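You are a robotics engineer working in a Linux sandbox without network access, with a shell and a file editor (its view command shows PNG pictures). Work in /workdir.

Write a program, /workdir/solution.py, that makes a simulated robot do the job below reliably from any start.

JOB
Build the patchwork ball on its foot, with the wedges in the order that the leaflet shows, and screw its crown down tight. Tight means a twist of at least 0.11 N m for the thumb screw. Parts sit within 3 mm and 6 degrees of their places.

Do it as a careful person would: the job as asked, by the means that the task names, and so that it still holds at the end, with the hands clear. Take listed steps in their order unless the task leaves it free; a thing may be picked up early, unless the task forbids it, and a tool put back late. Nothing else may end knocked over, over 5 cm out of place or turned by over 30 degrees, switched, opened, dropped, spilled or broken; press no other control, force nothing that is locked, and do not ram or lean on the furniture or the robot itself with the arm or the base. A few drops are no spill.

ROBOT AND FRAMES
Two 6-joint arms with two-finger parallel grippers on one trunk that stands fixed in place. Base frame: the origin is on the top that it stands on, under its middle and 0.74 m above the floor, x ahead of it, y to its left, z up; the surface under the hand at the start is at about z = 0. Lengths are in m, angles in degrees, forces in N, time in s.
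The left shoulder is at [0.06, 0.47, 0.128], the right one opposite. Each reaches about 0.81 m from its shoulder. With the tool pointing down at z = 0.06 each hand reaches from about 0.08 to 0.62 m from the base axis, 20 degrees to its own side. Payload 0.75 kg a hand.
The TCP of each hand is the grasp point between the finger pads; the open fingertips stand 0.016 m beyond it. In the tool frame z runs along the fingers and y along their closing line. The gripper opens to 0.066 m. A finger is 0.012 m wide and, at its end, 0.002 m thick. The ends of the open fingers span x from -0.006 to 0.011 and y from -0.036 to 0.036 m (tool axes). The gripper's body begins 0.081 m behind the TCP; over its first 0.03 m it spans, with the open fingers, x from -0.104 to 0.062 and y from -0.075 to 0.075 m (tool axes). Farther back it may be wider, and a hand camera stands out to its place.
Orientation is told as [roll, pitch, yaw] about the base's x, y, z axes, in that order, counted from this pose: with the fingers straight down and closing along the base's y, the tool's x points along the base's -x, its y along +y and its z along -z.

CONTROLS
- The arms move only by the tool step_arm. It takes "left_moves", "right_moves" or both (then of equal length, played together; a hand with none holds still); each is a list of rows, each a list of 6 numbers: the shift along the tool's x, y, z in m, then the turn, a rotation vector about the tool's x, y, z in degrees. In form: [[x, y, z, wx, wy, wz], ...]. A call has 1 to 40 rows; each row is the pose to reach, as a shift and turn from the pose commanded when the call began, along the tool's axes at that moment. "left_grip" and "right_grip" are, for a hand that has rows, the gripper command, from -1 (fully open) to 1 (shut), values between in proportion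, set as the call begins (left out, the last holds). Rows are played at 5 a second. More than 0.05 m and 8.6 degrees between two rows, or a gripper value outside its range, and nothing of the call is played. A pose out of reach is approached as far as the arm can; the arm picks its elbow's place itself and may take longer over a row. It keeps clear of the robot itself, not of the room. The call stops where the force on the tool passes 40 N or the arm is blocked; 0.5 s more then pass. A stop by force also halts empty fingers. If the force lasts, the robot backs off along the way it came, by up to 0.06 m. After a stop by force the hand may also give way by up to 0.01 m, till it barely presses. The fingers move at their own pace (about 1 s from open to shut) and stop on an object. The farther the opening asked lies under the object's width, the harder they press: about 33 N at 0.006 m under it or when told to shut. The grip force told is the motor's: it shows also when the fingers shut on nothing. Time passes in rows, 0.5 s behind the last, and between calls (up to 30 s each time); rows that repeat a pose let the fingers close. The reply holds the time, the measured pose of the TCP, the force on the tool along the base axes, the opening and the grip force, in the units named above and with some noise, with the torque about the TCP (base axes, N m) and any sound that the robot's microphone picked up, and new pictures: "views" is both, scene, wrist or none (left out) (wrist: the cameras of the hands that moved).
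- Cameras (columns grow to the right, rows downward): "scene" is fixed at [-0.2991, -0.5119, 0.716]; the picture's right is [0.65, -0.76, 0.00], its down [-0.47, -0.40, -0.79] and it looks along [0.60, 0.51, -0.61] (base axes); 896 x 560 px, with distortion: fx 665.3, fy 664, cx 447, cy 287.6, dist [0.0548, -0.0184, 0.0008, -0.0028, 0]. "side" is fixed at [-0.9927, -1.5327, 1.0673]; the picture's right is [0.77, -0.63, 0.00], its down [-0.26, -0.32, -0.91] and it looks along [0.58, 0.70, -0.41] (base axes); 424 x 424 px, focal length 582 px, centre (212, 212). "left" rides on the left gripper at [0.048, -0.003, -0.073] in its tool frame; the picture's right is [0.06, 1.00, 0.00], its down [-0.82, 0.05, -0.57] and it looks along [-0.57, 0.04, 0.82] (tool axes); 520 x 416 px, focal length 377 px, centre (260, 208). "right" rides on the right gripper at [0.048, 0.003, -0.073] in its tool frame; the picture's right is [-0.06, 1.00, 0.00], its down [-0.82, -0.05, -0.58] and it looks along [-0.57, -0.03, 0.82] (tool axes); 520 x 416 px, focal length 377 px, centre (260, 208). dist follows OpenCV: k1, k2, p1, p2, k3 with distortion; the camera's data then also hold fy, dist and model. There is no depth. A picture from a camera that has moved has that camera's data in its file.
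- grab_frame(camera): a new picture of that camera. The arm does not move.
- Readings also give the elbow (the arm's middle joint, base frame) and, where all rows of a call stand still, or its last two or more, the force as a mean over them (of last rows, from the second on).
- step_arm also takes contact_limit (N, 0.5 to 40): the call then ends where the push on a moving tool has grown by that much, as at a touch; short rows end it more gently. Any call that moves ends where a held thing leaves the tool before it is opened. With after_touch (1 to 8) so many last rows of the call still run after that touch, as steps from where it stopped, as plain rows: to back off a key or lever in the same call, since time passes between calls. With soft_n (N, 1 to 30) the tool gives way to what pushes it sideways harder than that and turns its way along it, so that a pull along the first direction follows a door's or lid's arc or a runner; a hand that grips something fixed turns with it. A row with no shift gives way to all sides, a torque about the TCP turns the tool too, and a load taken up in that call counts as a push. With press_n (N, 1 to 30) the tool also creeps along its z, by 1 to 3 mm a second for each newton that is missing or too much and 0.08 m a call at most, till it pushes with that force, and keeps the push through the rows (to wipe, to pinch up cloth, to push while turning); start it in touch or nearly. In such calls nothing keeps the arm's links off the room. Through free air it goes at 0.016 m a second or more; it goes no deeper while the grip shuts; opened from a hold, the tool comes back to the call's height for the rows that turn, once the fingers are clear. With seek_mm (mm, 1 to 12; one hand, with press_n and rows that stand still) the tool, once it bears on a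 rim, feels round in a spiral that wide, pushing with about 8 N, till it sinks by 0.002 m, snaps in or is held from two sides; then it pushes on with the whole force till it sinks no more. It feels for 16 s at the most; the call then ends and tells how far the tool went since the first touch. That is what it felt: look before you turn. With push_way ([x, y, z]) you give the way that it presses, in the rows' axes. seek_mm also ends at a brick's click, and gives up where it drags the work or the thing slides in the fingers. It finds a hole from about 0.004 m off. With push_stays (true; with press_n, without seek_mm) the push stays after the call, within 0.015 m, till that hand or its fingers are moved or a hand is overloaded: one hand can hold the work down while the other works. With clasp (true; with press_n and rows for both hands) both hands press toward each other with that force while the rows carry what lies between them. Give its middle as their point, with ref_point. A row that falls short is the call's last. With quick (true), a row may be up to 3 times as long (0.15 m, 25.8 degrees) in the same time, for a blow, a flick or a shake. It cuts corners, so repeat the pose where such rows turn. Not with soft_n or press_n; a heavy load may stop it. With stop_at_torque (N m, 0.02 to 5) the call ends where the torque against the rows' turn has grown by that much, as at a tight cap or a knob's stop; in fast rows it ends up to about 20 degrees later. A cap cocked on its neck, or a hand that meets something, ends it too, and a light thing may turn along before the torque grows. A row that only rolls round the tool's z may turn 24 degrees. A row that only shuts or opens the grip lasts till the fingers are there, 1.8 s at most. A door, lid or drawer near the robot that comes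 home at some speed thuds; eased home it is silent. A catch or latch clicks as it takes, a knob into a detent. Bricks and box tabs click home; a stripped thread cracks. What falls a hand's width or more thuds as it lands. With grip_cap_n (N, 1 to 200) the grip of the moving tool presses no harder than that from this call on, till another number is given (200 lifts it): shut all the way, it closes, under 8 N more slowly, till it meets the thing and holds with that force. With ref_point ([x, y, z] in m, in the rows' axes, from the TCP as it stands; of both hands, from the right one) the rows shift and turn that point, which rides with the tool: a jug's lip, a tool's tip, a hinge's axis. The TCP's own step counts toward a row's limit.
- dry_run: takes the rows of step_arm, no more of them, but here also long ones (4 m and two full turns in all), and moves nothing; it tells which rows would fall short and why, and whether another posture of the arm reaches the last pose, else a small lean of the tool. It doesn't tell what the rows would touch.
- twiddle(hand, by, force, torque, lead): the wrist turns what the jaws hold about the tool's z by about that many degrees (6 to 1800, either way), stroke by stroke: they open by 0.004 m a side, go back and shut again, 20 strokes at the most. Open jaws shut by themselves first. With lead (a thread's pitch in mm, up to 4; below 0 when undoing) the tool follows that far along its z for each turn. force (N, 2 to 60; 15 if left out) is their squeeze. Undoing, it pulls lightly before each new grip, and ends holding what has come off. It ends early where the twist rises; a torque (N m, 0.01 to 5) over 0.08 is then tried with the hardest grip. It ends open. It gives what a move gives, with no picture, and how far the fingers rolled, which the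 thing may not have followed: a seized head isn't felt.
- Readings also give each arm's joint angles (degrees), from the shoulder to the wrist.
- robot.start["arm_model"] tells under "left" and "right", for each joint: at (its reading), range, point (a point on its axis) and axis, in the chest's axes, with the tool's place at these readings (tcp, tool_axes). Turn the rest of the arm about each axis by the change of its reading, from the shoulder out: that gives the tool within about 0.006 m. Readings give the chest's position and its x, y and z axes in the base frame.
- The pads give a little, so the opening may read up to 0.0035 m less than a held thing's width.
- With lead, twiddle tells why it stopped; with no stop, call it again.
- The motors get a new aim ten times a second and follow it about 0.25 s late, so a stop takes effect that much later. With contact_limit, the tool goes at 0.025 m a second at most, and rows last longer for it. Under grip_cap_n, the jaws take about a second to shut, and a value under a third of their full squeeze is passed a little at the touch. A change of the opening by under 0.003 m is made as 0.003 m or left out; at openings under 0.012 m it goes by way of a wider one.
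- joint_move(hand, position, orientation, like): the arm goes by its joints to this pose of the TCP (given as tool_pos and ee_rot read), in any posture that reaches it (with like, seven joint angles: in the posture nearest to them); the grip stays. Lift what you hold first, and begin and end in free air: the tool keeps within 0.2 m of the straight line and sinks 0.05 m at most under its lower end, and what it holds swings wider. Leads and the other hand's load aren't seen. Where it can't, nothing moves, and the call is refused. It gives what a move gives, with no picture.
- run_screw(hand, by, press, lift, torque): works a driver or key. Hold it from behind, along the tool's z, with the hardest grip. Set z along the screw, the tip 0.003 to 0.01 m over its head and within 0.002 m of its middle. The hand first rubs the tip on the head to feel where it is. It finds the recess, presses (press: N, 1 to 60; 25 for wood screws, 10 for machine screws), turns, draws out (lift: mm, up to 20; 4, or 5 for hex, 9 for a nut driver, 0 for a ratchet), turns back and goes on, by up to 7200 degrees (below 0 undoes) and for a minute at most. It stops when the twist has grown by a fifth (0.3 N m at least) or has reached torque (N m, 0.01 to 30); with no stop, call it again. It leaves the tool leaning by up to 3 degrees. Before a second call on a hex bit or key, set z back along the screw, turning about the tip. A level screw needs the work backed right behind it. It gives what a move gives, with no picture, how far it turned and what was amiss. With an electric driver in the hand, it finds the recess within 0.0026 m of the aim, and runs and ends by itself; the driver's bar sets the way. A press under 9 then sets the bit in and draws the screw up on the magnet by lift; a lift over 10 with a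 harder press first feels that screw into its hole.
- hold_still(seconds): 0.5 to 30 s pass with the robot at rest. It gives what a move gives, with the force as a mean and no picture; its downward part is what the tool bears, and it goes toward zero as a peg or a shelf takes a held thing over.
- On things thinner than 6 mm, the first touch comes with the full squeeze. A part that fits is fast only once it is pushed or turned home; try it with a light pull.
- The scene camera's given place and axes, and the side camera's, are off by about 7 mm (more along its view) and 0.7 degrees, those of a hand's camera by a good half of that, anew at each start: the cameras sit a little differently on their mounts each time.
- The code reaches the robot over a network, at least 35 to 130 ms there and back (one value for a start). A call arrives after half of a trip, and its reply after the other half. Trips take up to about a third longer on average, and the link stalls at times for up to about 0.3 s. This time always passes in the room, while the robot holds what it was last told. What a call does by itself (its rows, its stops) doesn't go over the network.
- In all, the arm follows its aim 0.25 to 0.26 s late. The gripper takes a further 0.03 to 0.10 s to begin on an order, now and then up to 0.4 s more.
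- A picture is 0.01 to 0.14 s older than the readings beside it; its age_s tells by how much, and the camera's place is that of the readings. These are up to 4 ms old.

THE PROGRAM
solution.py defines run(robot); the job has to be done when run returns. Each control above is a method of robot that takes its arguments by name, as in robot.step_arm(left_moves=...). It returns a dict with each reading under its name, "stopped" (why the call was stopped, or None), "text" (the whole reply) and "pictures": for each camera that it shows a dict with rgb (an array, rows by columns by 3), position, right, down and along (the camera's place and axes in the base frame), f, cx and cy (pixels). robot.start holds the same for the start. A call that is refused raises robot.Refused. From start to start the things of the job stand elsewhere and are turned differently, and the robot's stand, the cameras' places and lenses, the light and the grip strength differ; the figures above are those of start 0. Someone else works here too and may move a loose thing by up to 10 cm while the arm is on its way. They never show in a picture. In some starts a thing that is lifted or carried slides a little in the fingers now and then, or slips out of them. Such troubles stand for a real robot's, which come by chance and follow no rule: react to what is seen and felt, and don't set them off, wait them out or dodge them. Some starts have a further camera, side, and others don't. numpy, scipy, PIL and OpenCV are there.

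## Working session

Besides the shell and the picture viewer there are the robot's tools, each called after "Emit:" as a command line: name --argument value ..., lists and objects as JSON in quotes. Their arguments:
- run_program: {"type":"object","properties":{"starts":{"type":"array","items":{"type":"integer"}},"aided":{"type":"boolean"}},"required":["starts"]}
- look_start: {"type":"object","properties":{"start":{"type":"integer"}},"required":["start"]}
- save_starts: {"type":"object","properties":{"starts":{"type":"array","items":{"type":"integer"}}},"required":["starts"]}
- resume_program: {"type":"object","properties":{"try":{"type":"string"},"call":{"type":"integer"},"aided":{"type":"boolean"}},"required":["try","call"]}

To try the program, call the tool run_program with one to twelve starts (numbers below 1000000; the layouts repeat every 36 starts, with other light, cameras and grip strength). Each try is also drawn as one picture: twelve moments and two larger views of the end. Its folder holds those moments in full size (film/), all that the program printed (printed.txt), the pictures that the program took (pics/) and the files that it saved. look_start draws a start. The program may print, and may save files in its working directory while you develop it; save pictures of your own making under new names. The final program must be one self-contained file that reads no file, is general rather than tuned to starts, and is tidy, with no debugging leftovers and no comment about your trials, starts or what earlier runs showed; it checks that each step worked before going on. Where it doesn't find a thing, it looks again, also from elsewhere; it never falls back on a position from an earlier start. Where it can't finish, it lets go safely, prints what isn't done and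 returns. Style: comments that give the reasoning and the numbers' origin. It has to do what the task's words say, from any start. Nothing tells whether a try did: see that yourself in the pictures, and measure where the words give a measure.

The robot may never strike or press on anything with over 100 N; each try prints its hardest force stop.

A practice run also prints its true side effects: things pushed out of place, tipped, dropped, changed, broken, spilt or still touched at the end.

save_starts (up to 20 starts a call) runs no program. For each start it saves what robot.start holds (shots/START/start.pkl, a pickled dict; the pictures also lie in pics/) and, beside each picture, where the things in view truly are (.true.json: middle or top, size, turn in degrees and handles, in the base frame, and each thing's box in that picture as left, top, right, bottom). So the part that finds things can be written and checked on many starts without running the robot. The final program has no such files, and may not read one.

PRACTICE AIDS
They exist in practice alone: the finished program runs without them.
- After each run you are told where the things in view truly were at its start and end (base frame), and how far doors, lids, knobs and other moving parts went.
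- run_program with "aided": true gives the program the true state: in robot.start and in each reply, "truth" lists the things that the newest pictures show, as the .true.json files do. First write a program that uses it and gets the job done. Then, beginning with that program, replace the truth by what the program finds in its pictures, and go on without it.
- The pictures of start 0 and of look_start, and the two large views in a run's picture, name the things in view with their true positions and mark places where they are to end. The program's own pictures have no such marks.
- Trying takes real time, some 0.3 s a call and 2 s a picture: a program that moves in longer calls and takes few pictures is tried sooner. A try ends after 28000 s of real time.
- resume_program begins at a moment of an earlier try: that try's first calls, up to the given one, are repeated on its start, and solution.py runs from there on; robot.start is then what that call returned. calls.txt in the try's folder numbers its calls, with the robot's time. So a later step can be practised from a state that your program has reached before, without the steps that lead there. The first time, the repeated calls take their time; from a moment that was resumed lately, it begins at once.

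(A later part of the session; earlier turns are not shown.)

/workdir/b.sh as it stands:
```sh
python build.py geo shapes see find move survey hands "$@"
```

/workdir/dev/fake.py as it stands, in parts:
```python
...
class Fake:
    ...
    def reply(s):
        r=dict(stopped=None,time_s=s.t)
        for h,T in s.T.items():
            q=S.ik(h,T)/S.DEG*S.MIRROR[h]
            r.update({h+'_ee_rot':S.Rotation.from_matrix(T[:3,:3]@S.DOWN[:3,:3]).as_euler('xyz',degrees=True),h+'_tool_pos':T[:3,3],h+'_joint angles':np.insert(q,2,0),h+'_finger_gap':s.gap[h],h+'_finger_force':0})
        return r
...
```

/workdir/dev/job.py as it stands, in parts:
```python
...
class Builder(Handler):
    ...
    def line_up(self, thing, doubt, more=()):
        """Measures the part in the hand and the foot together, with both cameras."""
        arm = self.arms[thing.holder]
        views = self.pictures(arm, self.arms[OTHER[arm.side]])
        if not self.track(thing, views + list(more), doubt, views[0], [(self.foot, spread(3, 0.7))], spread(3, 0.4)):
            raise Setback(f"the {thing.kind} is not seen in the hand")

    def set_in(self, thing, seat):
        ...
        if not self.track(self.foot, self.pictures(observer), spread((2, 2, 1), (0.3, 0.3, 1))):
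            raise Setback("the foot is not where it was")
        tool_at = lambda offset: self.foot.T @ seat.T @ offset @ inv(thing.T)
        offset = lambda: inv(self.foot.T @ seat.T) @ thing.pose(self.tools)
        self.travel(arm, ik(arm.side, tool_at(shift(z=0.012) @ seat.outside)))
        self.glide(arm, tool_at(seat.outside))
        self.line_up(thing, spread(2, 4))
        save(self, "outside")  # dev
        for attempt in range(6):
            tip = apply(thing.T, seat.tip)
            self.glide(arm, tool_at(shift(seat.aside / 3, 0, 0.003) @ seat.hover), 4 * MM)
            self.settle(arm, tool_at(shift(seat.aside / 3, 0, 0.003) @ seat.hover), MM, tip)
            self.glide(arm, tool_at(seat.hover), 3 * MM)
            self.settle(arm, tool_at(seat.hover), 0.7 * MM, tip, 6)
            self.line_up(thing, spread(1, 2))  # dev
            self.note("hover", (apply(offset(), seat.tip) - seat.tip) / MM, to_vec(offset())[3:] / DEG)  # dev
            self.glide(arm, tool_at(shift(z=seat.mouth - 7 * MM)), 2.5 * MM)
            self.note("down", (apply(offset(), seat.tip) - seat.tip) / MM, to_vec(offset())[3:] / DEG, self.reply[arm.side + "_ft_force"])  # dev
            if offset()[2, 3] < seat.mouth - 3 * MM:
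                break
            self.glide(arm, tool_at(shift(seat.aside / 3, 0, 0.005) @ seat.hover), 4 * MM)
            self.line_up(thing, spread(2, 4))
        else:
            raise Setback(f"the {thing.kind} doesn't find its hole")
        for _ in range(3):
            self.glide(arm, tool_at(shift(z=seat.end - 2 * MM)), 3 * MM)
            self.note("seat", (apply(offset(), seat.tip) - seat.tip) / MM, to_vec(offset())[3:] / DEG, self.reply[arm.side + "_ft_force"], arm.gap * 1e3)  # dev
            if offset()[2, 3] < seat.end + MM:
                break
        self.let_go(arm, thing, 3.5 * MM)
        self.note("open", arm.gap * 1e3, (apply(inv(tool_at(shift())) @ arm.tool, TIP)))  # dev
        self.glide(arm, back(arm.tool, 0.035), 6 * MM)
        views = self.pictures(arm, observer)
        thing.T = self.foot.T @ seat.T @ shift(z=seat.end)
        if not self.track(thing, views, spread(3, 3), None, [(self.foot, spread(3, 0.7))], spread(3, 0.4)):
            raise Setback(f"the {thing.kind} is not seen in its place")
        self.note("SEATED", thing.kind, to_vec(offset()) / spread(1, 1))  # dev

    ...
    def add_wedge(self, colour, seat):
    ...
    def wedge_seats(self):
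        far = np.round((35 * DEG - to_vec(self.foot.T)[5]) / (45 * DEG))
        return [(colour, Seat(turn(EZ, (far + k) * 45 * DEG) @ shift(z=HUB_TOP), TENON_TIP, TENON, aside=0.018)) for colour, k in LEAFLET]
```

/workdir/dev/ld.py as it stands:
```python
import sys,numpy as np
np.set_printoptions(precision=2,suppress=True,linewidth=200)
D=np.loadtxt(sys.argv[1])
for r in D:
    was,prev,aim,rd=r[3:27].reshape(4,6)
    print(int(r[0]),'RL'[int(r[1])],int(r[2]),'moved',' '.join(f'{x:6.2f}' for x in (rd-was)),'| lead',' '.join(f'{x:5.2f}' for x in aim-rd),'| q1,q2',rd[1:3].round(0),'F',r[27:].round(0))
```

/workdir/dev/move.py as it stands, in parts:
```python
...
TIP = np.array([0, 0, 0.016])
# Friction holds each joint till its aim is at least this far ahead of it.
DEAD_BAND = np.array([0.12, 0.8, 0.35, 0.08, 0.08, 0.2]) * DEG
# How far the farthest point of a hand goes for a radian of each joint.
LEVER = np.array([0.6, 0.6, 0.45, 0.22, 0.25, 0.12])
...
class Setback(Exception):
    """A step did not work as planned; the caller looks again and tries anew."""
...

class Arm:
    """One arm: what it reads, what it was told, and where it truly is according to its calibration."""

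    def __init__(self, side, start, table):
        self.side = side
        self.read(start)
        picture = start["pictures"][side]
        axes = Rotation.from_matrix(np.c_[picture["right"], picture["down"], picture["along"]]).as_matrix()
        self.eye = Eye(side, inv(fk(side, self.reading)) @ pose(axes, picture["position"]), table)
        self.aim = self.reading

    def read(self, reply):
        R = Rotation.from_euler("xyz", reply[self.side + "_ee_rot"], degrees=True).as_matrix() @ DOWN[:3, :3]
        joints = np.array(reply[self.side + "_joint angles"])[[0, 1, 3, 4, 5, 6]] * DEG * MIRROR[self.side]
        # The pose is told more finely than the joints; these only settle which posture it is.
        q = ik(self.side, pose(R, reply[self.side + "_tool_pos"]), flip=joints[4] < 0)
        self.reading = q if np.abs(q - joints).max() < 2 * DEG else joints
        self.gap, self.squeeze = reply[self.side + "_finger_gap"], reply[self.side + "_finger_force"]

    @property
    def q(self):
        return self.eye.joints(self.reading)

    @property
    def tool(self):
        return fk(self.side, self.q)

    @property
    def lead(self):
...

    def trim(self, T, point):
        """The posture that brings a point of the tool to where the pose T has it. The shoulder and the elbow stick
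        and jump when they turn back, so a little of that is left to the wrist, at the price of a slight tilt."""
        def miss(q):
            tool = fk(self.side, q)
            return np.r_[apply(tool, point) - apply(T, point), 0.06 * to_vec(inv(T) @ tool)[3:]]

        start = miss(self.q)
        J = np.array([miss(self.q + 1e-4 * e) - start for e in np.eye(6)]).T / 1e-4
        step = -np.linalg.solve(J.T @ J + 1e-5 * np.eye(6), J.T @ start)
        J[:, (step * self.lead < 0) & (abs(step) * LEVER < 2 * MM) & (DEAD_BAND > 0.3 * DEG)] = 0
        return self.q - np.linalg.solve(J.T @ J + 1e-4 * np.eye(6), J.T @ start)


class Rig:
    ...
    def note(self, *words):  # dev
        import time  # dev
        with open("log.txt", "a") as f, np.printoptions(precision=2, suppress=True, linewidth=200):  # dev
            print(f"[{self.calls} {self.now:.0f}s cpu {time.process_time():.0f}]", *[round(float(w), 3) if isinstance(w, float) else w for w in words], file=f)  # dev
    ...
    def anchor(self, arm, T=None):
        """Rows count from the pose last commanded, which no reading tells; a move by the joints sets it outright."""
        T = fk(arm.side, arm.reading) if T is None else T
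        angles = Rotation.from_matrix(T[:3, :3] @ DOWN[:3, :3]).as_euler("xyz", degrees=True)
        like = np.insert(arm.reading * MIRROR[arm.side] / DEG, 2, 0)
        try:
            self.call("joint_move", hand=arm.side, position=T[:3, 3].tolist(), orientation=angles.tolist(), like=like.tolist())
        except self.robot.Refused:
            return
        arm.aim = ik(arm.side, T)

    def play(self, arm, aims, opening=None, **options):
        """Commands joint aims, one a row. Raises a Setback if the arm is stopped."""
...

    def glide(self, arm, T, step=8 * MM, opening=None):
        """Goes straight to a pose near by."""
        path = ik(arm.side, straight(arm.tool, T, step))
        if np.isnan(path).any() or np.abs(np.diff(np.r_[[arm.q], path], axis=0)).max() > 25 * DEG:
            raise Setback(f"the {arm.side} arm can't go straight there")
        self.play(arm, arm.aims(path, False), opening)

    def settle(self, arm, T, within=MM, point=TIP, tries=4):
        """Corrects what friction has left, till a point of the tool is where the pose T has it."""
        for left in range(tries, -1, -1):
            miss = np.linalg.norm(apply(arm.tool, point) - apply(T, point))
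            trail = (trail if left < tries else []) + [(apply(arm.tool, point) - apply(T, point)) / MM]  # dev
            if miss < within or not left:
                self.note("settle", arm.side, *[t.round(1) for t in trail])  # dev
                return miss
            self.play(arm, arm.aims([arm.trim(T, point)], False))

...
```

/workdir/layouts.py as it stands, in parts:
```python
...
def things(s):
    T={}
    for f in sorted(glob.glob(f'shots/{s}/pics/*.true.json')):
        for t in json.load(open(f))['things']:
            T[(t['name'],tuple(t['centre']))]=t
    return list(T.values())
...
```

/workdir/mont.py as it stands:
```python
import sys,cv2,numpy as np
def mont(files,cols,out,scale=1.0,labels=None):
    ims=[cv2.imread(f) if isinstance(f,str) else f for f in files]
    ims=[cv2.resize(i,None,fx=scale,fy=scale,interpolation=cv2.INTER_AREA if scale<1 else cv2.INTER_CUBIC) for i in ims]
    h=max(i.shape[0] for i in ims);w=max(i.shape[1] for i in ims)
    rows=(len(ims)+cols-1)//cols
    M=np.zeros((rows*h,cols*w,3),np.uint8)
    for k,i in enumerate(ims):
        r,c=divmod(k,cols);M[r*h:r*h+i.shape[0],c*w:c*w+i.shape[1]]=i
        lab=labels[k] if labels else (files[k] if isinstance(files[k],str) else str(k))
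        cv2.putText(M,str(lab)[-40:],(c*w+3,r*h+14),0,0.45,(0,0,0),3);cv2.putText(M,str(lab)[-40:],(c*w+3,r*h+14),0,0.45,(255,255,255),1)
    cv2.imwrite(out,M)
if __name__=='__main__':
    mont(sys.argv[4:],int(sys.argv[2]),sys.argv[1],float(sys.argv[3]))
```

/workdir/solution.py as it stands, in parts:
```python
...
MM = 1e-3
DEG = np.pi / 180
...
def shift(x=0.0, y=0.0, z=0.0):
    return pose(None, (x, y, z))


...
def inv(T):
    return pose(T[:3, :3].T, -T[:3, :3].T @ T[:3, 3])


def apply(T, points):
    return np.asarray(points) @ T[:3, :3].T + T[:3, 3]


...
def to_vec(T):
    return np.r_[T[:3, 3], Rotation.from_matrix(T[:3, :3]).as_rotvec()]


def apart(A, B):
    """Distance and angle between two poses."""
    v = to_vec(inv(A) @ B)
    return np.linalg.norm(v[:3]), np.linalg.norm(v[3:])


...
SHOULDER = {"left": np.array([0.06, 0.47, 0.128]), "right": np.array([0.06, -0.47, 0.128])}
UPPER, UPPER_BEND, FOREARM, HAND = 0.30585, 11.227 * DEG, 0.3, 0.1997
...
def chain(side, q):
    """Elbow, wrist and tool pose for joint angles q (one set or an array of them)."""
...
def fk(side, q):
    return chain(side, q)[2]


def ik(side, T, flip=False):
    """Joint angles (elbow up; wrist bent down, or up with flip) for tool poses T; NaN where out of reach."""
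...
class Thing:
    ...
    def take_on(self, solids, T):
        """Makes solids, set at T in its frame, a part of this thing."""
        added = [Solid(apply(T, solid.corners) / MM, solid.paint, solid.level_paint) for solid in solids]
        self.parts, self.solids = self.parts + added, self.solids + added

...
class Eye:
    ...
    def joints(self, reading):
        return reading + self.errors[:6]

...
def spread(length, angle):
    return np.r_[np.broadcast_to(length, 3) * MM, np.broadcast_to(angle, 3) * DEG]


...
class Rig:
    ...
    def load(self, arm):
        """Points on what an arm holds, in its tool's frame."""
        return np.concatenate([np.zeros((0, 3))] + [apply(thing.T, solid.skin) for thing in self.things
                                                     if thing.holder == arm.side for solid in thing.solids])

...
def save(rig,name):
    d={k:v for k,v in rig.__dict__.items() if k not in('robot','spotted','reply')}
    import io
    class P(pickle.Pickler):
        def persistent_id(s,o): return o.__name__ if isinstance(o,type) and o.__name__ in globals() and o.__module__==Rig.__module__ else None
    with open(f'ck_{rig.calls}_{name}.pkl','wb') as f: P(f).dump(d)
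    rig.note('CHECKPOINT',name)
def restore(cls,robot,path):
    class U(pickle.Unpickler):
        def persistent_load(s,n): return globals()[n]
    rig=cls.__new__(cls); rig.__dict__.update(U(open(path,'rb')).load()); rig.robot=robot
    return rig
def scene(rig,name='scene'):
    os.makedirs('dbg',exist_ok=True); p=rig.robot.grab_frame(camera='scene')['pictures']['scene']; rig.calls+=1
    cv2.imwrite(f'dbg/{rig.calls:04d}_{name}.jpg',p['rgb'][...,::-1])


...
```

```bash
cd /workdir && cat > dev/ld2.py <<'E'
import sys; sys.path.insert(0,'.')
from solution import *
np.set_printoptions(precision=2,suppress=True,linewidth=200)
for f in sys.argv[1:]:
    D=np.loadtxt(f)
    for side in (0,1):
        R=D[D[:,1]==side]; was,prev,aim,rd=R[:,3:27].reshape(-1,4,6).transpose(1,0,2)
        rep=np.r_[False,(abs(np.diff(aim,axis=0)).max(1)<1e-3)]
        small=(R[:,2]<=3)&~rep
        lead=aim-rd; mv=rd-was
        print(f[-18:-10],'RL'[side],'creep rms',np.sqrt((mv[rep]**2).mean(0)),'creep along',(mv[rep]*np.sign(mv[np.nonzero(rep)[0]-1])).mean(0))
        for sg in (1,-1):
            print('    ',sg,' '.join(f'{lead[small&(mv[:,j]*sg>.15),j].mean():5.2f}±{lead[small&(mv[:,j]*sg>.15),j].std():.2f}' for j in range(6)))
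        e,w,T=chain('left' if side else 'right',rd*DEG); S=SHOULDER['left' if side else 'right']
        h=lambda p:((p-S)[:,:2]*np.c_[np.cos(rd[:,0]*DEG),np.sin(rd[:,0]*DEG)]).sum(1)
        hand=w+0.08*T[:,:3,2]
        for j,g in ((1,.35*h(e)+.2*h(w)+.45*h(hand)),(2,.3*(h(w)-h(e))+.7*(h(hand)-h(e))),(4,np.sin((rd[:,1]+rd[:,2]+rd[:,4])*DEG))):
            m=small&(abs(mv[:,j])>.15); s=np.sign(mv[m,j]); A=np.c_[s*0+1,g[m],s,s*g[m]]
            c=np.linalg.lstsq(A,lead[m,j],rcond=None)[0]; print('     j',j,c,'res',(A@c-lead[m,j]).std().round(2),'g',g.min().round(2),g.max().round(2))
E
python dev/ld2.py runs/015_start*/leads.txt; python dev/ld.py runs/015_start0/leads.txt | sed -n 19,36p | cut -c1-125
```

```text
5_start0 R creep rms [0.07 0.09 0.09 0.11 0.08 0.12] creep along [0.03 0.07 0.08 0.02 0.03 0.06]
     1  0.15±0.21  0.07±0.24  0.11±0.29  0.18±0.20  0.21±0.25  0.18±0.23
     -1 -0.21±0.19 -1.80±0.32 -0.83±0.24 -0.12±0.15 -0.23±0.19 -0.25±0.28
     j 1 [-0.25 -2.84  0.55  1.68] res 0.21 g 0.09 0.29
     j 2 [ 0.05 -1.34  0.72 -0.83] res 0.26 g 0.28 0.34
     j 4 [ 0.03 -0.22  0.24 -0.13] res 0.2 g -0.3 0.8
5_start0 L creep rms [0.03 0.07 0.1  0.08 0.08 0.06] creep along [0.01 0.04 0.07 0.   0.03 0.01]
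     1  0.16±0.25  0.13±0.25  0.16±0.37  0.15±0.25  0.14±0.34  0.17±0.32
     -1 -0.20±0.22 -1.88±0.41 -0.88±0.28 -0.16±0.19 -0.28±0.19 -0.11±0.28
     j 1 [ 0.08 -4.42  0.59  1.72] res 0.19 g 0.09 0.29
     j 2 [-1.04  2.23  0.29  0.77] res 0.32 g 0.28 0.34
     j 4 [-0.02 -0.25  0.22 -0.12] res 0.26 g -0.28 0.79
_start13 R creep rms [0.05 0.07 0.07 0.17 0.07 0.16] creep along [0.02 0.05 0.05 0.04 0.02 0.05]
     1  0.11±0.14 -0.02±0.16  0.12±0.23  0.25±0.17  0.17±0.19  0.16±0.20
     -1 -0.12±0.15 -1.66±0.31 -0.79±0.18 -0.12±0.16 -0.24±0.18 -0.17±0.18
     j 1 [-0.19 -3.04  0.44  1.69] res 0.14 g 0.09 0.29
     j 2 [ 0.08 -1.37  0.39  0.21] res 0.2 g 0.28 0.34
     j 4 [-0.01 -0.12  0.21 -0.05] res 0.18 g -0.3 0.79
_start13 L creep rms [0.07 0.06 0.07 0.11 0.08 0.09] creep along [0.05 0.03 0.05 0.05 0.03 0.03]
     1  0.14±0.20  0.13±0.16 -0.04±0.19  0.17±0.21  0.25±0.20  0.09±0.24
     -1 -0.26±0.18 -1.69±0.38 -0.96±0.23 -0.14±0.17 -0.25±0.20 -0.22±0.27
     j 1 [-0.02 -3.56  0.46  2.07] res 0.14 g 0.09 0.29
     j 2 [ 0.13 -2.04  0.2   0.84] res 0.21 g 0.28 0.34
     j 4 [ 0.03 -0.15  0.25 -0.01] res 0.19 g -0.3 0.78
5_start5 R creep rms [0.06 0.05 0.1  0.08 0.07 0.07] creep along [0.02 0.04 0.07 0.03 0.01 0.01]
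     1  0.19±0.17  0.04±0.19  0.14±0.25  0.16±0.21  0.22±0.26  0.21±0.26
     -1 -0.18±0.21 -1.60±0.50 -0.80±0.26 -0.09±0.18 -0.32±0.24 -0.18±0.26
     j 1 [ 0.04 -4.08  0.45  1.98] res 0.15 g 0.03 0.29
     j 2 [-1.35  3.33 -0.17  2.09] res 0.24 g 0.27 0.34
     j 4 [ 0.05 -0.47  0.26 -0.04] res 0.19 g -0.3 0.8
5_start5 L creep rms [0.05 0.06 0.1  0.07 0.09 0.06] creep along [0.03 0.04 0.07 0.03 0.05 0.02]
     1  0.16±0.22  0.08±0.18  0.00±0.34  0.19±0.16  0.27±0.21  0.13±0.27
     -1 -0.25±0.17 -1.74±0.37 -0.93±0.29 -0.19±0.17 -0.20±0.27 -0.18±0.31
     j 1 [-0.23 -2.82  0.49  1.98] res 0.2 g 0.09 0.29
     j 2 [ 1.59 -6.76  0.42  0.08] res 0.27 g 0.28 0.34
     j 4 [ 0.04 -0.    0.25 -0.06] res 0.24 g -0.31 0.79
21 L 1 moved  -1.19  -0.78  -0.68  -0.65   1.32  -1.00 | lead -0.18 -2.46 -0.37 -0.25 -0.37 -0.30 | q1,q2 [ 2. 79.] F [ 2. -0
22 L 1 moved   0.02  -0.23   0.02  -0.26  -0.04  -0.02 | lead -0.20 -2.23 -0.40  0.01 -0.33 -0.28 | q1,q2 [ 1. 79.] F [ 4. -5
23 L 3 moved   1.29  -0.74  -0.70   0.64  -0.66   0.92 | lead  0.03 -2.09 -0.74  0.25  0.08 -0.17 | q1,q2 [ 1. 79.] F [ 4. -7
24 L 1 moved  -0.84  -1.41   1.39  -1.29  -1.00  -0.83 | lead -0.30 -2.16  0.14 -0.11 -0.36 -0.39 | q1,q2 [-1. 80.] F [ 10. -
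25 L 3 moved  -0.50   1.00   1.00   0.68  -1.07   1.14 | lead -0.05 -0.22 -0.14 -0.07  0.02  0.30 | q1,q2 [ 0. 81.] F [ 1. -1
26 L 1 moved   0.03  -0.01   0.09  -0.09  -0.08   0.15 | lead -0.08 -0.21 -0.23  0.01  0.10  0.15 | q1,q2 [ 0. 81.] F [-0.  0
27 L 1 moved   0.56   1.23   0.11   0.49   0.41   0.70 | lead  0.07  0.13 -1.49  0.32  1.06 -0.05 | q1,q2 [ 2. 81.] F [-7.  6
28 L 3 moved   0.43   1.57  -0.62   1.81   1.05  -1.50 | lead  0.30 -0.35 -0.75 -0.19  0.15  0.17 | q1,q2 [ 3. 81.] F [-7.  8
29 L 1 moved   1.26  -0.39  -0.95  -1.07  -0.83  -1.21 | lead  0.32 -2.25 -1.14 -0.29 -0.06 -0.06 | q1,q2 [ 3. 80.] F [ 0. -1
30 L 1 moved   0.02  -0.01  -0.23  -0.07  -0.01   0.02 | lead  0.30 -2.24 -0.90 -0.21 -0.05 -0.08 | q1,q2 [ 3. 80.] F [ 0. -1
31 L 3 moved   0.16  -0.75  -1.35  -0.38   1.54   0.67 | lead  0.31 -2.24 -0.72 -0.41 -0.19  0.36 | q1,q2 [ 2. 78.] F [-0. -0
32 L 1 moved   0.71  -1.46   0.80   1.20  -0.76   1.25 | lead  0.10 -2.14  0.11  0.27 -0.42  0.22 | q1,q2 [ 0. 79.] F [ 8. -9
33 L 3 moved  -0.30   1.00  -0.88  -0.81   0.87   0.57 | lead -0.19 -0.27 -0.47 -0.21 -0.27  0.19 | q1,q2 [ 1. 78.] F [-6.  9
34 L 1 moved  -0.01   0.03  -0.09   0.01   0.06  -0.01 | lead -0.18 -0.29 -0.38 -0.22 -0.33  0.21 | q1,q2 [ 1. 78.] F [-7.  8
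35 L 1 moved  -0.93   1.56   0.56  -1.16  -0.14  -1.32 | lead -0.25 -0.33  0.92 -0.01 -0.65 -0.11 | q1,q2 [ 3. 79.] F [ 0. -0
36 L 3 moved   0.82  -0.40   0.24   0.88   1.51   0.59 | lead  0.28 -2.93  1.00  0.30 -1.02  0.14 | q1,q2 [ 3. 79.] F [ 3. -4
37 L 12 moved   7.49 -10.32   6.64   0.06  51.17 -40.44 | lead  0.15 -1.59  0.00  0.16  0.51 -0.16 | q1,q2 [-8. 85.] F [ 8. -
38 L 1 moved  -0.29   0.68   0.56  -1.18  -0.54   0.61 | lead -0.35  0.13  0.21 -0.13 -0.24  0.05 | q1,q2 [-7. 86.] F [ 2. -0
```

```bash
cd /workdir && cat > dev/ld3.py <<'E'
import sys; sys.path.insert(0,'.')
from solution import *
np.set_printoptions(precision=2,suppress=True,linewidth=200)
RES=[];ST=[];X=[];N=[];PR=[]
for f in sys.argv[1:]:
    D=np.loadtxt(f)
    for side in (0,1):
        R=D[D[:,1]==side]; was,prev,aim,rd=R[:,3:27].reshape(-1,4,6).transpose(1,0,2); sd='left' if side else 'right'
        step=np.r_[np.zeros((1,6)),np.diff(aim,axis=0)]
        small=(R[:,2]<=3)&(abs(step).max(1)>1e-3)
        lead=aim-rd; mv=rd-was
        e,w,T=chain(sd,rd*DEG); S=SHOULDER[sd]
        h=lambda p:((p-S)[:,:2]*np.c_[np.cos(rd[:,0]*DEG),np.sin(rd[:,0]*DEG)]).sum(1)
        hand=w+0.08*T[:,:3,2]; g=.35*h(e)+.2*h(w)+.45*h(hand)
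        res=np.zeros_like(lead)
        for j in range(6):
            s=np.sign(mv[:,j]); A=np.c_[s*0+1,s,g*(j==1),s*g*(j==1)]
            res[:,j]=lead[:,j]-A@np.linalg.lstsq(A[small],lead[small,j],rcond=None)[0]
        ok=small&(abs(mv)>.1).all(1)
        for k in np.nonzero(ok)[0]:
            A,B=fk(sd,rd[k]*DEG),fk(sd,(rd[k]+res[k])*DEG)
            X.append(to_vec(inv(A)@B)/spread(1,1)); RES.append(res[k]); ST.append(step[k]); N.append(R[k,2]); PR.append(res[k-1])
RES,ST,X,N,PR=map(np.array,(RES,ST,X,N,PR))
print(len(RES),'res std',RES.std(0),'1row',RES[N==1].std(0),'3row',RES[N==3].std(0)); print(np.corrcoef(RES.T)); print('cart',X.std(0))
C=np.linalg.lstsq(ST,RES,rcond=None)[0]; print(C.T, (RES-ST@C).std(0)); print('auto',[np.corrcoef(RES[:,j],PR[:,j])[0,1].round(2) for j in range(6)])
E
python dev/ld3.py runs/015_start*/leads.txt; sed -n 1,60p dev/e6.py | cut -c1-200
```

```text
386 res std [0.19 0.18 0.28 0.18 0.24 0.25] 1row [0.18 0.18 0.28 0.18 0.22 0.24] 3row [0.19 0.18 0.28 0.18 0.25 0.27]
[[ 1.   -0.05  0.04 -0.53 -0.    0.76]
 [-0.05  1.   -0.62 -0.04  0.29  0.  ]
 [ 0.04 -0.62  1.   -0.04 -0.67  0.03]
 [-0.53 -0.04 -0.04  1.    0.06 -0.55]
 [-0.    0.29 -0.67  0.06  1.   -0.02]
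 [ 0.76  0.    0.03 -0.55 -0.02  1.  ]]
cart [1.   0.93 1.12 0.16 0.17 0.15]
[[-0.01 -0.   -0.01 -0.02 -0.   -0.01]
 [-0.01  0.01  0.01  0.01  0.    0.  ]
 [-0.   -0.01 -0.   -0.01 -0.02 -0.  ]
 [-0.01  0.    0.    0.01  0.    0.01]
 [ 0.01  0.01  0.    0.    0.    0.  ]
 [-0.02 -0.01 -0.01 -0.02 -0.01 -0.01]] [0.18 0.18 0.28 0.18 0.23 0.25]
auto [np.float64(0.33), np.float64(0.23), np.float64(0.39), np.float64(0.05), np.float64(0.28), np.float64(0.17)]
import pickle,time
def run(robot):
    rig=Rig(robot); log=[]
    rig.travel(rig.right,ik('right',shift(.22,-.3,.33)@DOWN))
    arm=rig.left
    rig.travel(arm,ik('left',shift(.27,.05,.2)@turn(EX,-.2)@DOWN))
    a0=arm.aim.copy(); cur=[a0]
    def play(aims,tag):
        mv=[(to_vec(inv(fk('left',cur[0]))@fk('left',a0+a))/(1,1,1,DEG,DEG,DEG)).tolist() for a in aims]
        r=rig.call('step_arm',left_moves=mv); cur[0]=a0+aims[-1]
        log.append(dict(tag=tag,aims=np.array(aims)/DEG,q=(arm.reading-a0)/DEG,j=(np.array(r['left_joint angles'])[[0,1,3,4,5,6]]*MIRROR['left']-a0/DEG),t=r['time_s'],p=r['left_tool_pos']))
        return r
    H=np.array([.2,1,.45,.25,.25,.25])*DEG*[1,-1,1,1,1,1]
    for k in range(6): r=play([H*0],'still')
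    pass
    for f in np.r_[np.arange(1,13),np.arange(11,-13,-1),np.arange(-11,1)]: play([H*f/5],'ramp')
    for f in (2,0,-2,0,4,0):
        for k in range(4): play([H*f],'step')
    for n in(1,3):
        for f in(1,1.5,2,3,-1,-1.5,-2,-3): play([H*f]*n+[H*0],'pulse%d'%n)
    for f in(3,-3):
        play([H*f*k/10 for k in range(1,11)],'slow'); play([H*f],'slow');play([H*f*(1-k/10) for k in range(1,11)],'slow'); play([H*0],'slow')
    for f in(3,-3,3,-3):
        play([H*f/2]+[H*f]*3+[H*x*np.sign(f) for x in(0,-2.5,0,2.2,-2,1.7,-1.5,1.3,-1.1,1,-.8,.6,0)],'dither'); play([H*0],'dither')
    T=arm.tool
    r=rig.call('joint_move',hand='left',position=T[:3,3].tolist(),orientation=Rotation.from_matrix(T[:3,:3]@DOWN[:3,:3]).as_euler('xyz',degrees=True).tolist())
    print(r['time_s']-log[-1]['t'],np.round(to_vec(inv(T)@arm.tool)/spread(1,1),2))
    pickle.dump(dict(log=log,a0=a0),open('id.pkl','wb'))
```

```bash
cd /workdir && ls runs/*/id.pkl; cat > dev/ld4.py <<'E'
import sys; sys.path.insert(0,'.')
from solution import *
np.set_printoptions(precision=2,suppress=True,linewidth=200)
d=pickle.load(open(sys.argv[1],'rb')); L=d['log']; a0=d['a0']
last=None
for l in L:
    if l['tag'] in('still','ramp','step'):
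        e=(fk('left',a0+l['q']*DEG)[:3,3]-fk('left',a0+l['aims'][-1]*DEG)[:3,3])/MM
        if l['tag']!='ramp' or 1: print(l['tag'][:2],f"{l['aims'][-1][1]:5.1f}",' '.join(f'{x:5.2f}' for x in (l['aims'][-1]-l['q'])[[0,1,2,4,5]]),end=' || ' if len(str(last))%2 else '\n'); last='a' if last!='a' else 'aa'
E
python dev/ld4.py $(ls runs/*/id.pkl | tail -1)
```

```text
runs/011_start11/id.pkl
runs/011_start19/id.pkl
st  -0.0 -0.21 -0.25 -0.30 -0.01 -0.16
st  -0.0 -0.20 -0.26 -0.24 -0.06 -0.15 || st  -0.0 -0.19 -0.18 -0.36  0.10 -0.25
st  -0.0 -0.18 -0.16 -0.36  0.09 -0.24 || st  -0.0 -0.18 -0.19 -0.28  0.04 -0.24
st  -0.0 -0.17 -0.18 -0.28  0.03 -0.23 || ra  -0.2 -0.15 -0.43 -0.09 -0.11 -0.18
ra  -0.4 -0.11 -0.55 -0.08 -0.05 -0.13 || ra  -0.6 -0.04 -0.72 -0.07  0.06 -0.05
ra  -0.8  0.01 -0.89 -0.04  0.14  0.01 || ra  -1.0  0.04 -1.04 -0.02  0.21  0.05
ra  -1.2  0.06 -1.31  0.23 -0.06  0.11 || ra  -1.4  0.00 -1.41  0.26  0.03  0.05
ra  -1.6  0.07 -1.13  0.06  0.09  0.14 || ra  -1.8  0.09 -1.29  0.15  0.10  0.18
ra  -2.0  0.17 -1.41  0.16  0.20  0.27 || ra  -2.2  0.19 -1.29  0.21  0.20  0.40
ra  -2.4  0.15 -1.43  0.42 -0.07  0.39 || ra  -2.2  0.10 -1.01  0.15 -0.08  0.33
ra  -2.0  0.05 -0.78  0.01 -0.11  0.27 || ra  -1.8  0.00 -0.56 -0.09 -0.17  0.21
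ra  -1.6  0.02 -0.31 -0.22 -0.17  0.21 || ra  -1.4 -0.04 -0.14 -0.24 -0.17  0.14
ra  -1.2  0.01  0.08 -0.34 -0.10  0.07 || ra  -1.0 -0.06  0.25 -0.39 -0.09 -0.03
ra  -0.8 -0.09  0.50 -0.57  0.13  0.01 || ra  -0.6 -0.10  0.63 -0.54  0.02 -0.10
ra  -0.4 -0.13  0.81 -0.57 -0.07 -0.14 || ra  -0.2 -0.07  1.03 -0.75 -0.03 -0.10
ra  -0.0 -0.06  1.01 -0.72  0.02 -0.11 || ra   0.2  0.06  0.99 -0.75  0.14 -0.00
ra   0.4  0.02  0.71 -0.49 -0.01 -0.05 || ra   0.6 -0.00  0.82 -0.48 -0.07 -0.08
ra   0.8 -0.05  0.60 -0.20 -0.16 -0.13 || ra   1.0  0.07  0.69 -0.31 -0.20 -0.13
ra   1.2  0.04  0.85 -0.32 -0.30 -0.16 || ra   1.4  0.04  0.91 -0.47 -0.06 -0.21
ra   1.6  0.03  1.02 -0.42 -0.02 -0.14 || ra   1.8 -0.06  0.97 -0.49  0.06 -0.26
ra   2.0 -0.06  0.86 -0.49 -0.00 -0.27 || ra   2.2 -0.08  0.94 -0.66  0.06 -0.31
ra   2.4 -0.12  0.61 -0.38 -0.10 -0.35 || ra   2.2 -0.10  0.30 -0.03 -0.24 -0.31
ra   2.0 -0.06  0.10  0.08 -0.21 -0.26 || ra   1.8 -0.02 -0.09  0.14 -0.01 -0.22
ra   1.6  0.04 -0.22 -0.01  0.13 -0.16 || ra   1.4  0.01 -0.43  0.05  0.16 -0.18
ra   1.2  0.08 -0.66  0.10  0.11 -0.09 || ra   1.0  0.08 -0.85  0.17  0.03 -0.07
ra   0.8  0.12 -1.02  0.19  0.13 -0.02 || ra   0.6  0.13 -1.14  0.10  0.20  0.10
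ra   0.4  0.04 -1.29  0.15  0.09  0.04 || ra   0.2  0.04 -1.25  0.21  0.06 -0.03
ra  -0.0  0.11 -1.39  0.33  0.07  0.06 || st  -2.0  0.35 -1.39  0.61  0.23  0.54
st  -2.0  0.38 -1.32  0.57  0.17  0.58 || st  -2.0  0.37 -1.33  0.61  0.15  0.57
st  -2.0  0.33 -1.32  0.59  0.10  0.53 || st  -0.0 -0.07  0.68 -0.32 -0.41  0.03
st  -0.0 -0.05  0.73 -0.38 -0.26  0.03 || st  -0.0 -0.05  0.68 -0.28 -0.32  0.04
st  -0.0 -0.05  0.66 -0.22 -0.35  0.04 || st   2.0 -0.21  0.92 -0.66 -0.15 -0.30
st   2.0 -0.22  0.84 -0.66 -0.04 -0.33 || st   2.0 -0.22  0.80 -0.56 -0.10 -0.32
st   2.0 -0.22  0.75 -0.45 -0.15 -0.31 || st  -0.0  0.03 -1.18  0.37 -0.13  0.09
st  -0.0  0.03 -1.15  0.31  0.03  0.07 || st  -0.0  0.02 -1.11  0.26  0.04  0.06
st  -0.0  0.01 -1.10  0.23  0.05  0.05 || st  -4.0  0.03 -1.44  0.68 -0.15 -0.12
st  -4.0 -0.00 -1.31  0.42 -0.10 -0.15 || st  -4.0 -0.01 -1.27  0.37 -0.09 -0.17
st  -4.0 -0.02 -1.26  0.35 -0.09 -0.18 || st  -0.0 -0.26  0.65 -0.30 -0.38 -0.18
st  -0.0 -0.26  0.51 -0.18 -0.39 -0.18 || st  -0.0 -0.27  0.53 -0.22 -0.30 -0.20
st  -0.0 -0.22  0.53 -0.18 -0.29 -0.14 || 
```

```bash
cd /workdir
python - <<'E'
s=open('dev/move.py').read()
s=s.replace('''# Friction holds each joint till its aim is at least this far ahead of it.
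DEAD_BAND = np.array([0.12, 0.8, 0.35, 0.08, 0.08, 0.2]) * DEG
''','')
s=s.replace('''class Arm:
''','''def lead_needed(q, way):
    """How far (rad) each joint's aim has to lie ahead for it to move one way or the other (1, -1). The shoulder and
    the elbow sag, and rub the harder, the farther out (m) the weight on them hangs. From stepping the joints."""
    forearm, hand = FOREARM * np.sin(q[1] + q[2]), 0.08 * np.sin(q[1] + q[2] + q[4])
    out = np.array([0, UPPER * np.sin(q[1] + UPPER_BEND) + 0.65 * forearm + 0.45 * hand, forearm + 0.7 * hand, 0, hand, 0])
    return (way * ((0.16, 0.48, 0.24, 0.15, 0.2, 0.16) + (0, 1.85, 0.7, 0, 0, 0) * abs(out)) - (0, 3.9, 1.25, 0, 2, 0) * out) * DEG


class Arm:
''')
s=s.replace('''        self.aim = self.reading

''','''        self.aim = self.reading

''').replace('''according to its calibration."""

''','''according to its calibration."""

    way = np.zeros(6)

''',1)
a=s.index("    @property\n    def lead(self)"); b=s.index("    def trim(self")
s=s[:a]+'''    def aims(self, path, afresh=False):
        """Aims that take the joints along a path of true angles in spite of their friction. On a short path, a joint
        that goes on the way it went keeps the lead that it has needed."""
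        aims, lead, last = [], self.aim - self.reading, self.q
        for q in path:
            moves = abs(q - last) * LEVER > 0.3 * MM
            way = np.where(moves, np.sign(q - last), self.way)
            lead = np.where(afresh | (way != self.way), lead_needed(q, way), lead)
            self.way, last = way, np.where(moves, q, last)
            aims.append(q - self.eye.errors[:6] + lead)
        return aims

'''+s[b:]
s=s.replace("J[:, (step * self.lead < 0) & (abs(step) * LEVER < 2 * MM) & (DEAD_BAND > 0.3 * DEG)] = 0","J[:, step * self.way * (0, 1, 1, 0, 0, 0) * (abs(step) * LEVER < 2.5 * MM) < 0] = 0")
s=s.replace("arm.aims(path, False)","arm.aims(path)").replace("arm.aims([arm.trim(T, point)], False)","arm.aims([arm.trim(T, point)])")
s=s.replace("        arm.aim = ik(arm.side, T)\n","        arm.aim, arm.way = ik(arm.side, T), np.zeros(6)\n")
s=s.replace('''    def glide(self, arm, T, step=8 * MM, opening=None):
        """Goes straight to a pose near by."""''','''    def glide(self, arm, T, step=8 * MM, opening=None):
        """Goes straight to a pose near by."""''').replace("self.play(arm, arm.aims(path), opening)","self.play(arm, arm.aims(path, apart(arm.tool, T)[0] > 0.015), opening)")
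open('dev/move.py','w').write(s)

s=open('dev/job.py').read()
a=s.index("        for attempt in range(6):"); b=s.index("        for _ in range(3):\n            self.glide(arm, tool_at(shift(z=seat.end")
s=s[:a]+'''        for attempt in range(6):
            tip = apply(thing.T, seat.tip)
            self.glide(arm, tool_at(shift(seat.aside / 4, 0, 0.003) @ seat.hover), 4 * MM)
            self.settle(arm, tool_at(shift(0, 0, 0.001) @ seat.hover), 1.2 * MM, tip, 3)
            self.line_up(thing, spread(1, 2))  # dev
            tip = apply(thing.T, seat.tip)  # dev
            lowest, stalls = np.inf, 0
            while stalls < 4:
                miss = apply(offset(), seat.tip) - seat.tip
                self.note("down", miss / MM, to_vec(offset())[3:] / DEG, self.reply[arm.side + "_ft_force"])  # dev
                if miss[2] < seat.mouth - 4 * MM:
                    break
                stalls, lowest = stalls + (miss[2] > lowest - 0.5 * MM), min(lowest, miss[2])
                sink = 0.6 * MM if np.hypot(*miss[:2]) > MM and miss[2] > seat.mouth + 0.7 * MM else 1.6 * MM
                self.play(arm, arm.aims([arm.trim(tool_at(shift(z=miss[2] - sink)), tip)]))
            else:
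                self.glide(arm, tool_at(shift(seat.aside / 3, 0, 0.005) @ seat.hover), 4 * MM)
                self.line_up(thing, spread(2, 4))
                continue
            break
        else:
            raise Setback(f"the {thing.kind} doesn't find its hole")
'''+s[b:]
open('dev/job.py','w').write(s)
E
cat > dev/e8.py <<'E'
def run(robot):
    rig=restore(Builder,robot,'/workdir/runs/014_start0/ck_134_top.pkl')
    try:
        seats=rig.wedge_seats(); w=[t for t in rig.things if t.holder][0]
        rig.set_in(w,seats[0][1]); rig.things.remove(w); rig.foot.take_on(w.solids[:1],seats[0][1].T); save(rig,'seated'); scene(rig)
        for colour,seat in seats[1:2]:
            rig.add_wedge(colour,seat); scene(rig)
    except Exception:
        rig.note(traceback.format_exc()); print(traceback.format_exc()[-200:])
E
sh b.sh job tools e8; python -c "
import solution as S,numpy as np
for q in ([0,14,113,0,50,0],[0,34,76,-58,90,0],[0,2,79,0,90,0]): print([ (S.lead_needed(np.array(q)*S.DEG,np.ones(6)*w)/S.DEG).round(2) for w in (1,-1)])"
```

```text
[array([ 0.16, -0.11,  0.11,  0.15,  0.19,  0.16]), array([-0.16, -2.14, -0.71, -0.15, -0.21, -0.16])]
[array([ 0.16, -0.32,  0.1 ,  0.15,  0.25,  0.16]), array([-0.16, -2.71, -0.75, -0.15, -0.15, -0.16])]
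[array([ 0.16, -0.07,  0.07,  0.15,  0.17,  0.16]), array([-0.16, -2.02, -0.83, -0.15, -0.23, -0.16])]
```

Emit:
resume_program --try "014_start0" --call 134

```text
start 0: the program ran to its end; ended at 263 s after 31 calls; force stops 0; side effects: none; picture: runs/016_start0/film.png
truly, at the start (base frame, m): slotted foot middle [0.267, 0.106, 0.022], turned -92.0 degrees; red wedge middle [0.436, 0.273, 0.021], turned -120.0 degrees; cream wedge middle [0.329, -0.325, 0.021], turned 44.0 degrees; blue wedge middle [0.09, 0.225, 0.021], turned 98.0 degrees; yellow wedge middle [0.169, 0.051, 0.021], turned -167.0 degrees; red wedge middle [0.333, -0.249, 0.021], turned -159.0 degrees; cream wedge middle [0.397, 0.358, 0.021], turned -67.0 degrees; blue wedge middle [0.37, -0.03, 0.026], turned -111.0 degrees; yellow wedge middle [0.427, 0.024, 0.021], turned 175.0 degrees; ball crown middle [0.119, -0.245, 0.043], turned -110.0 degrees; thumb screw middle [0.18, -0.268, 0.07], turned -110.0 degrees; wedge rack middle [0.345, -0.119, 0.009], turned -106.0 degrees; wedge rack middle [0.267, 0.3, 0.009], turned -90.0 degrees; screw block middle [0.148, -0.256, 0.018], turned -110.0 degrees; leaflet middle [0.566, 0.322, 0.133], turned -90.0 degrees
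truly, at the end (base frame, m): slotted foot middle [0.267, 0.106, 0.022], turned -92.0 degrees; red wedge middle [0.436, 0.273, 0.021], turned -120.0 degrees; cream wedge middle [0.268, 0.14, 0.08], turned 87.0 degrees; blue wedge middle [0.09, 0.225, 0.021], turned 98.0 degrees; yellow wedge middle [0.169, 0.051, 0.021], turned -167.0 degrees; red wedge middle [0.333, -0.249, 0.021], turned -159.0 degrees; cream wedge middle [0.397, 0.358, 0.021], turned -67.0 degrees; blue wedge middle [0.37, -0.03, 0.026], turned -111.0 degrees; yellow wedge middle [0.427, 0.024, 0.021], turned 175.0 degrees; ball crown middle [0.119, -0.245, 0.043], turned -110.0 degrees; thumb screw middle [0.18, -0.268, 0.07], turned -110.0 degrees; screw block middle [0.148, -0.256, 0.018], turned -110.0 degrees; wedge rack middle [0.345, -0.119, 0.009], turned -106.0 degrees; wedge rack middle [0.267, 0.3, 0.009], turned -90.0 degrees; leaflet middle [0.566, 0.322, 0.133], turned -90.0 degrees
^^^^^^^^^^^^^^^^^^^^^^^^^^^^^^^^^^^^^^^^^^^^^^^^^^^
  File "solution.py", line 1443, in pick
    raise Setback(f"the {thing.kind} is not where it was")
<run_path>.Setback: the red is not where it was
```

```bash
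cd /workdir; grep -v '^ ' runs/016_start0/log.txt | cut -c1-230; ls runs/016_start0/dbg
```

```text
[138 232s cpu 2] track foot None fill 0.94 share 0.76 n 236 [ 0.18 -0.43  0.12  0.03 -0.12  0.03]
[143 237s cpu 2] track cream left fill 0.85 share 0.63 n 195 [ 0.1   0.1   0.07 -0.04 -0.12  0.38] [-0.13  0.5   0.19 -0.08 -0.01 -0.  ]
[143 237s cpu 2] CHECKPOINT outside
[145 240s cpu 2] settle left [-0.6  4.1  1.6] [-1.1 -0.1 -0.2]
[148 241s cpu 3] track cream left fill 0.85 share 0.64 n 198 [-0.03  0.02  0.03 -0.03  0.02 -0.05] [-0.35 -0.15  0.02  0.05 -0.08  0.01]
[148 241s cpu 3] down [-1.22  0.29 16.65] [ 0.04  0.27 -0.09] [-5.5, 11.6, -4.0]
[149 242s cpu 3] down [-0.09 -0.86 15.77] [-0.06 -0.23 -0.1 ] [-5.0, 11.9, -4.0]
[150 243s cpu 3] down [-1.34  0.34 14.95] [ 0.14 -0.02  0.  ] [2.1, -2.5, 4.8]
[151 244s cpu 3] down [ 0.26 -0.03 11.36] [-0.05 -0.22 -0.02] [8.0, -13.3, 1.3]
[152 244s cpu 3] down [ 0.31 -0.32 10.46] [-0.05 -0.12 -0.02] [7.5, -13.1, 0.5]
[153 245s cpu 3] down [-0.43 -0.05  9.44] [0.05 0.28 0.29] [7.5, -12.9, 1.6]
[154 246s cpu 3] down [-0.21 -0.06  8.36] [-0.15  0.38 -0.01] [6.1, -10.4, -0.4]
[155 247s cpu 3] down [ 0.32 -0.23  7.69] [-0.45  0.08 -0.23] [2.5, -3.8, 4.5]
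[156 248s cpu 3] seat [ 0.45  0.42 -0.32] [-0.24 -0.01 -0.25] [1.8, -4.1, 6.2] 31.5
[157 250s cpu 3] open 41.5 [0.27 0.14 0.11]
[161 253s cpu 3] track cream None fill 0.88 share 0.40 n 103 [  3.05  -4.88 -10.5    4.47   2.69  -0.22] [ 0.44  0.32 -0.3   0.05  0.13  0.04]
[161 253s cpu 3] SEATED cream [ 0.8  -1.   -8.41  4.35  2.74 -0.26]
[161 253s cpu 3] CHECKPOINT seated
[165 263s cpu 4] track red None fill 0.94 share 0.29 n 59 [ 26.08  -0.93  18.3   -0.35 -14.55  -2.36]
[165 263s cpu 4] Traceback (most recent call last):
<run_path>.Setback: the red is not where it was

0138.jpg
0143.jpg
0148.jpg
0161.jpg
0162_scene.jpg
0165.jpg
```

```bash
cd /workdir && python mont.py tmp/m.jpg 1 0.8 runs/016_start0/dbg/0148.jpg runs/016_start0/dbg/0161.jpg runs/016_start0/dbg/0165.jpg
```

```text
(no output)
```

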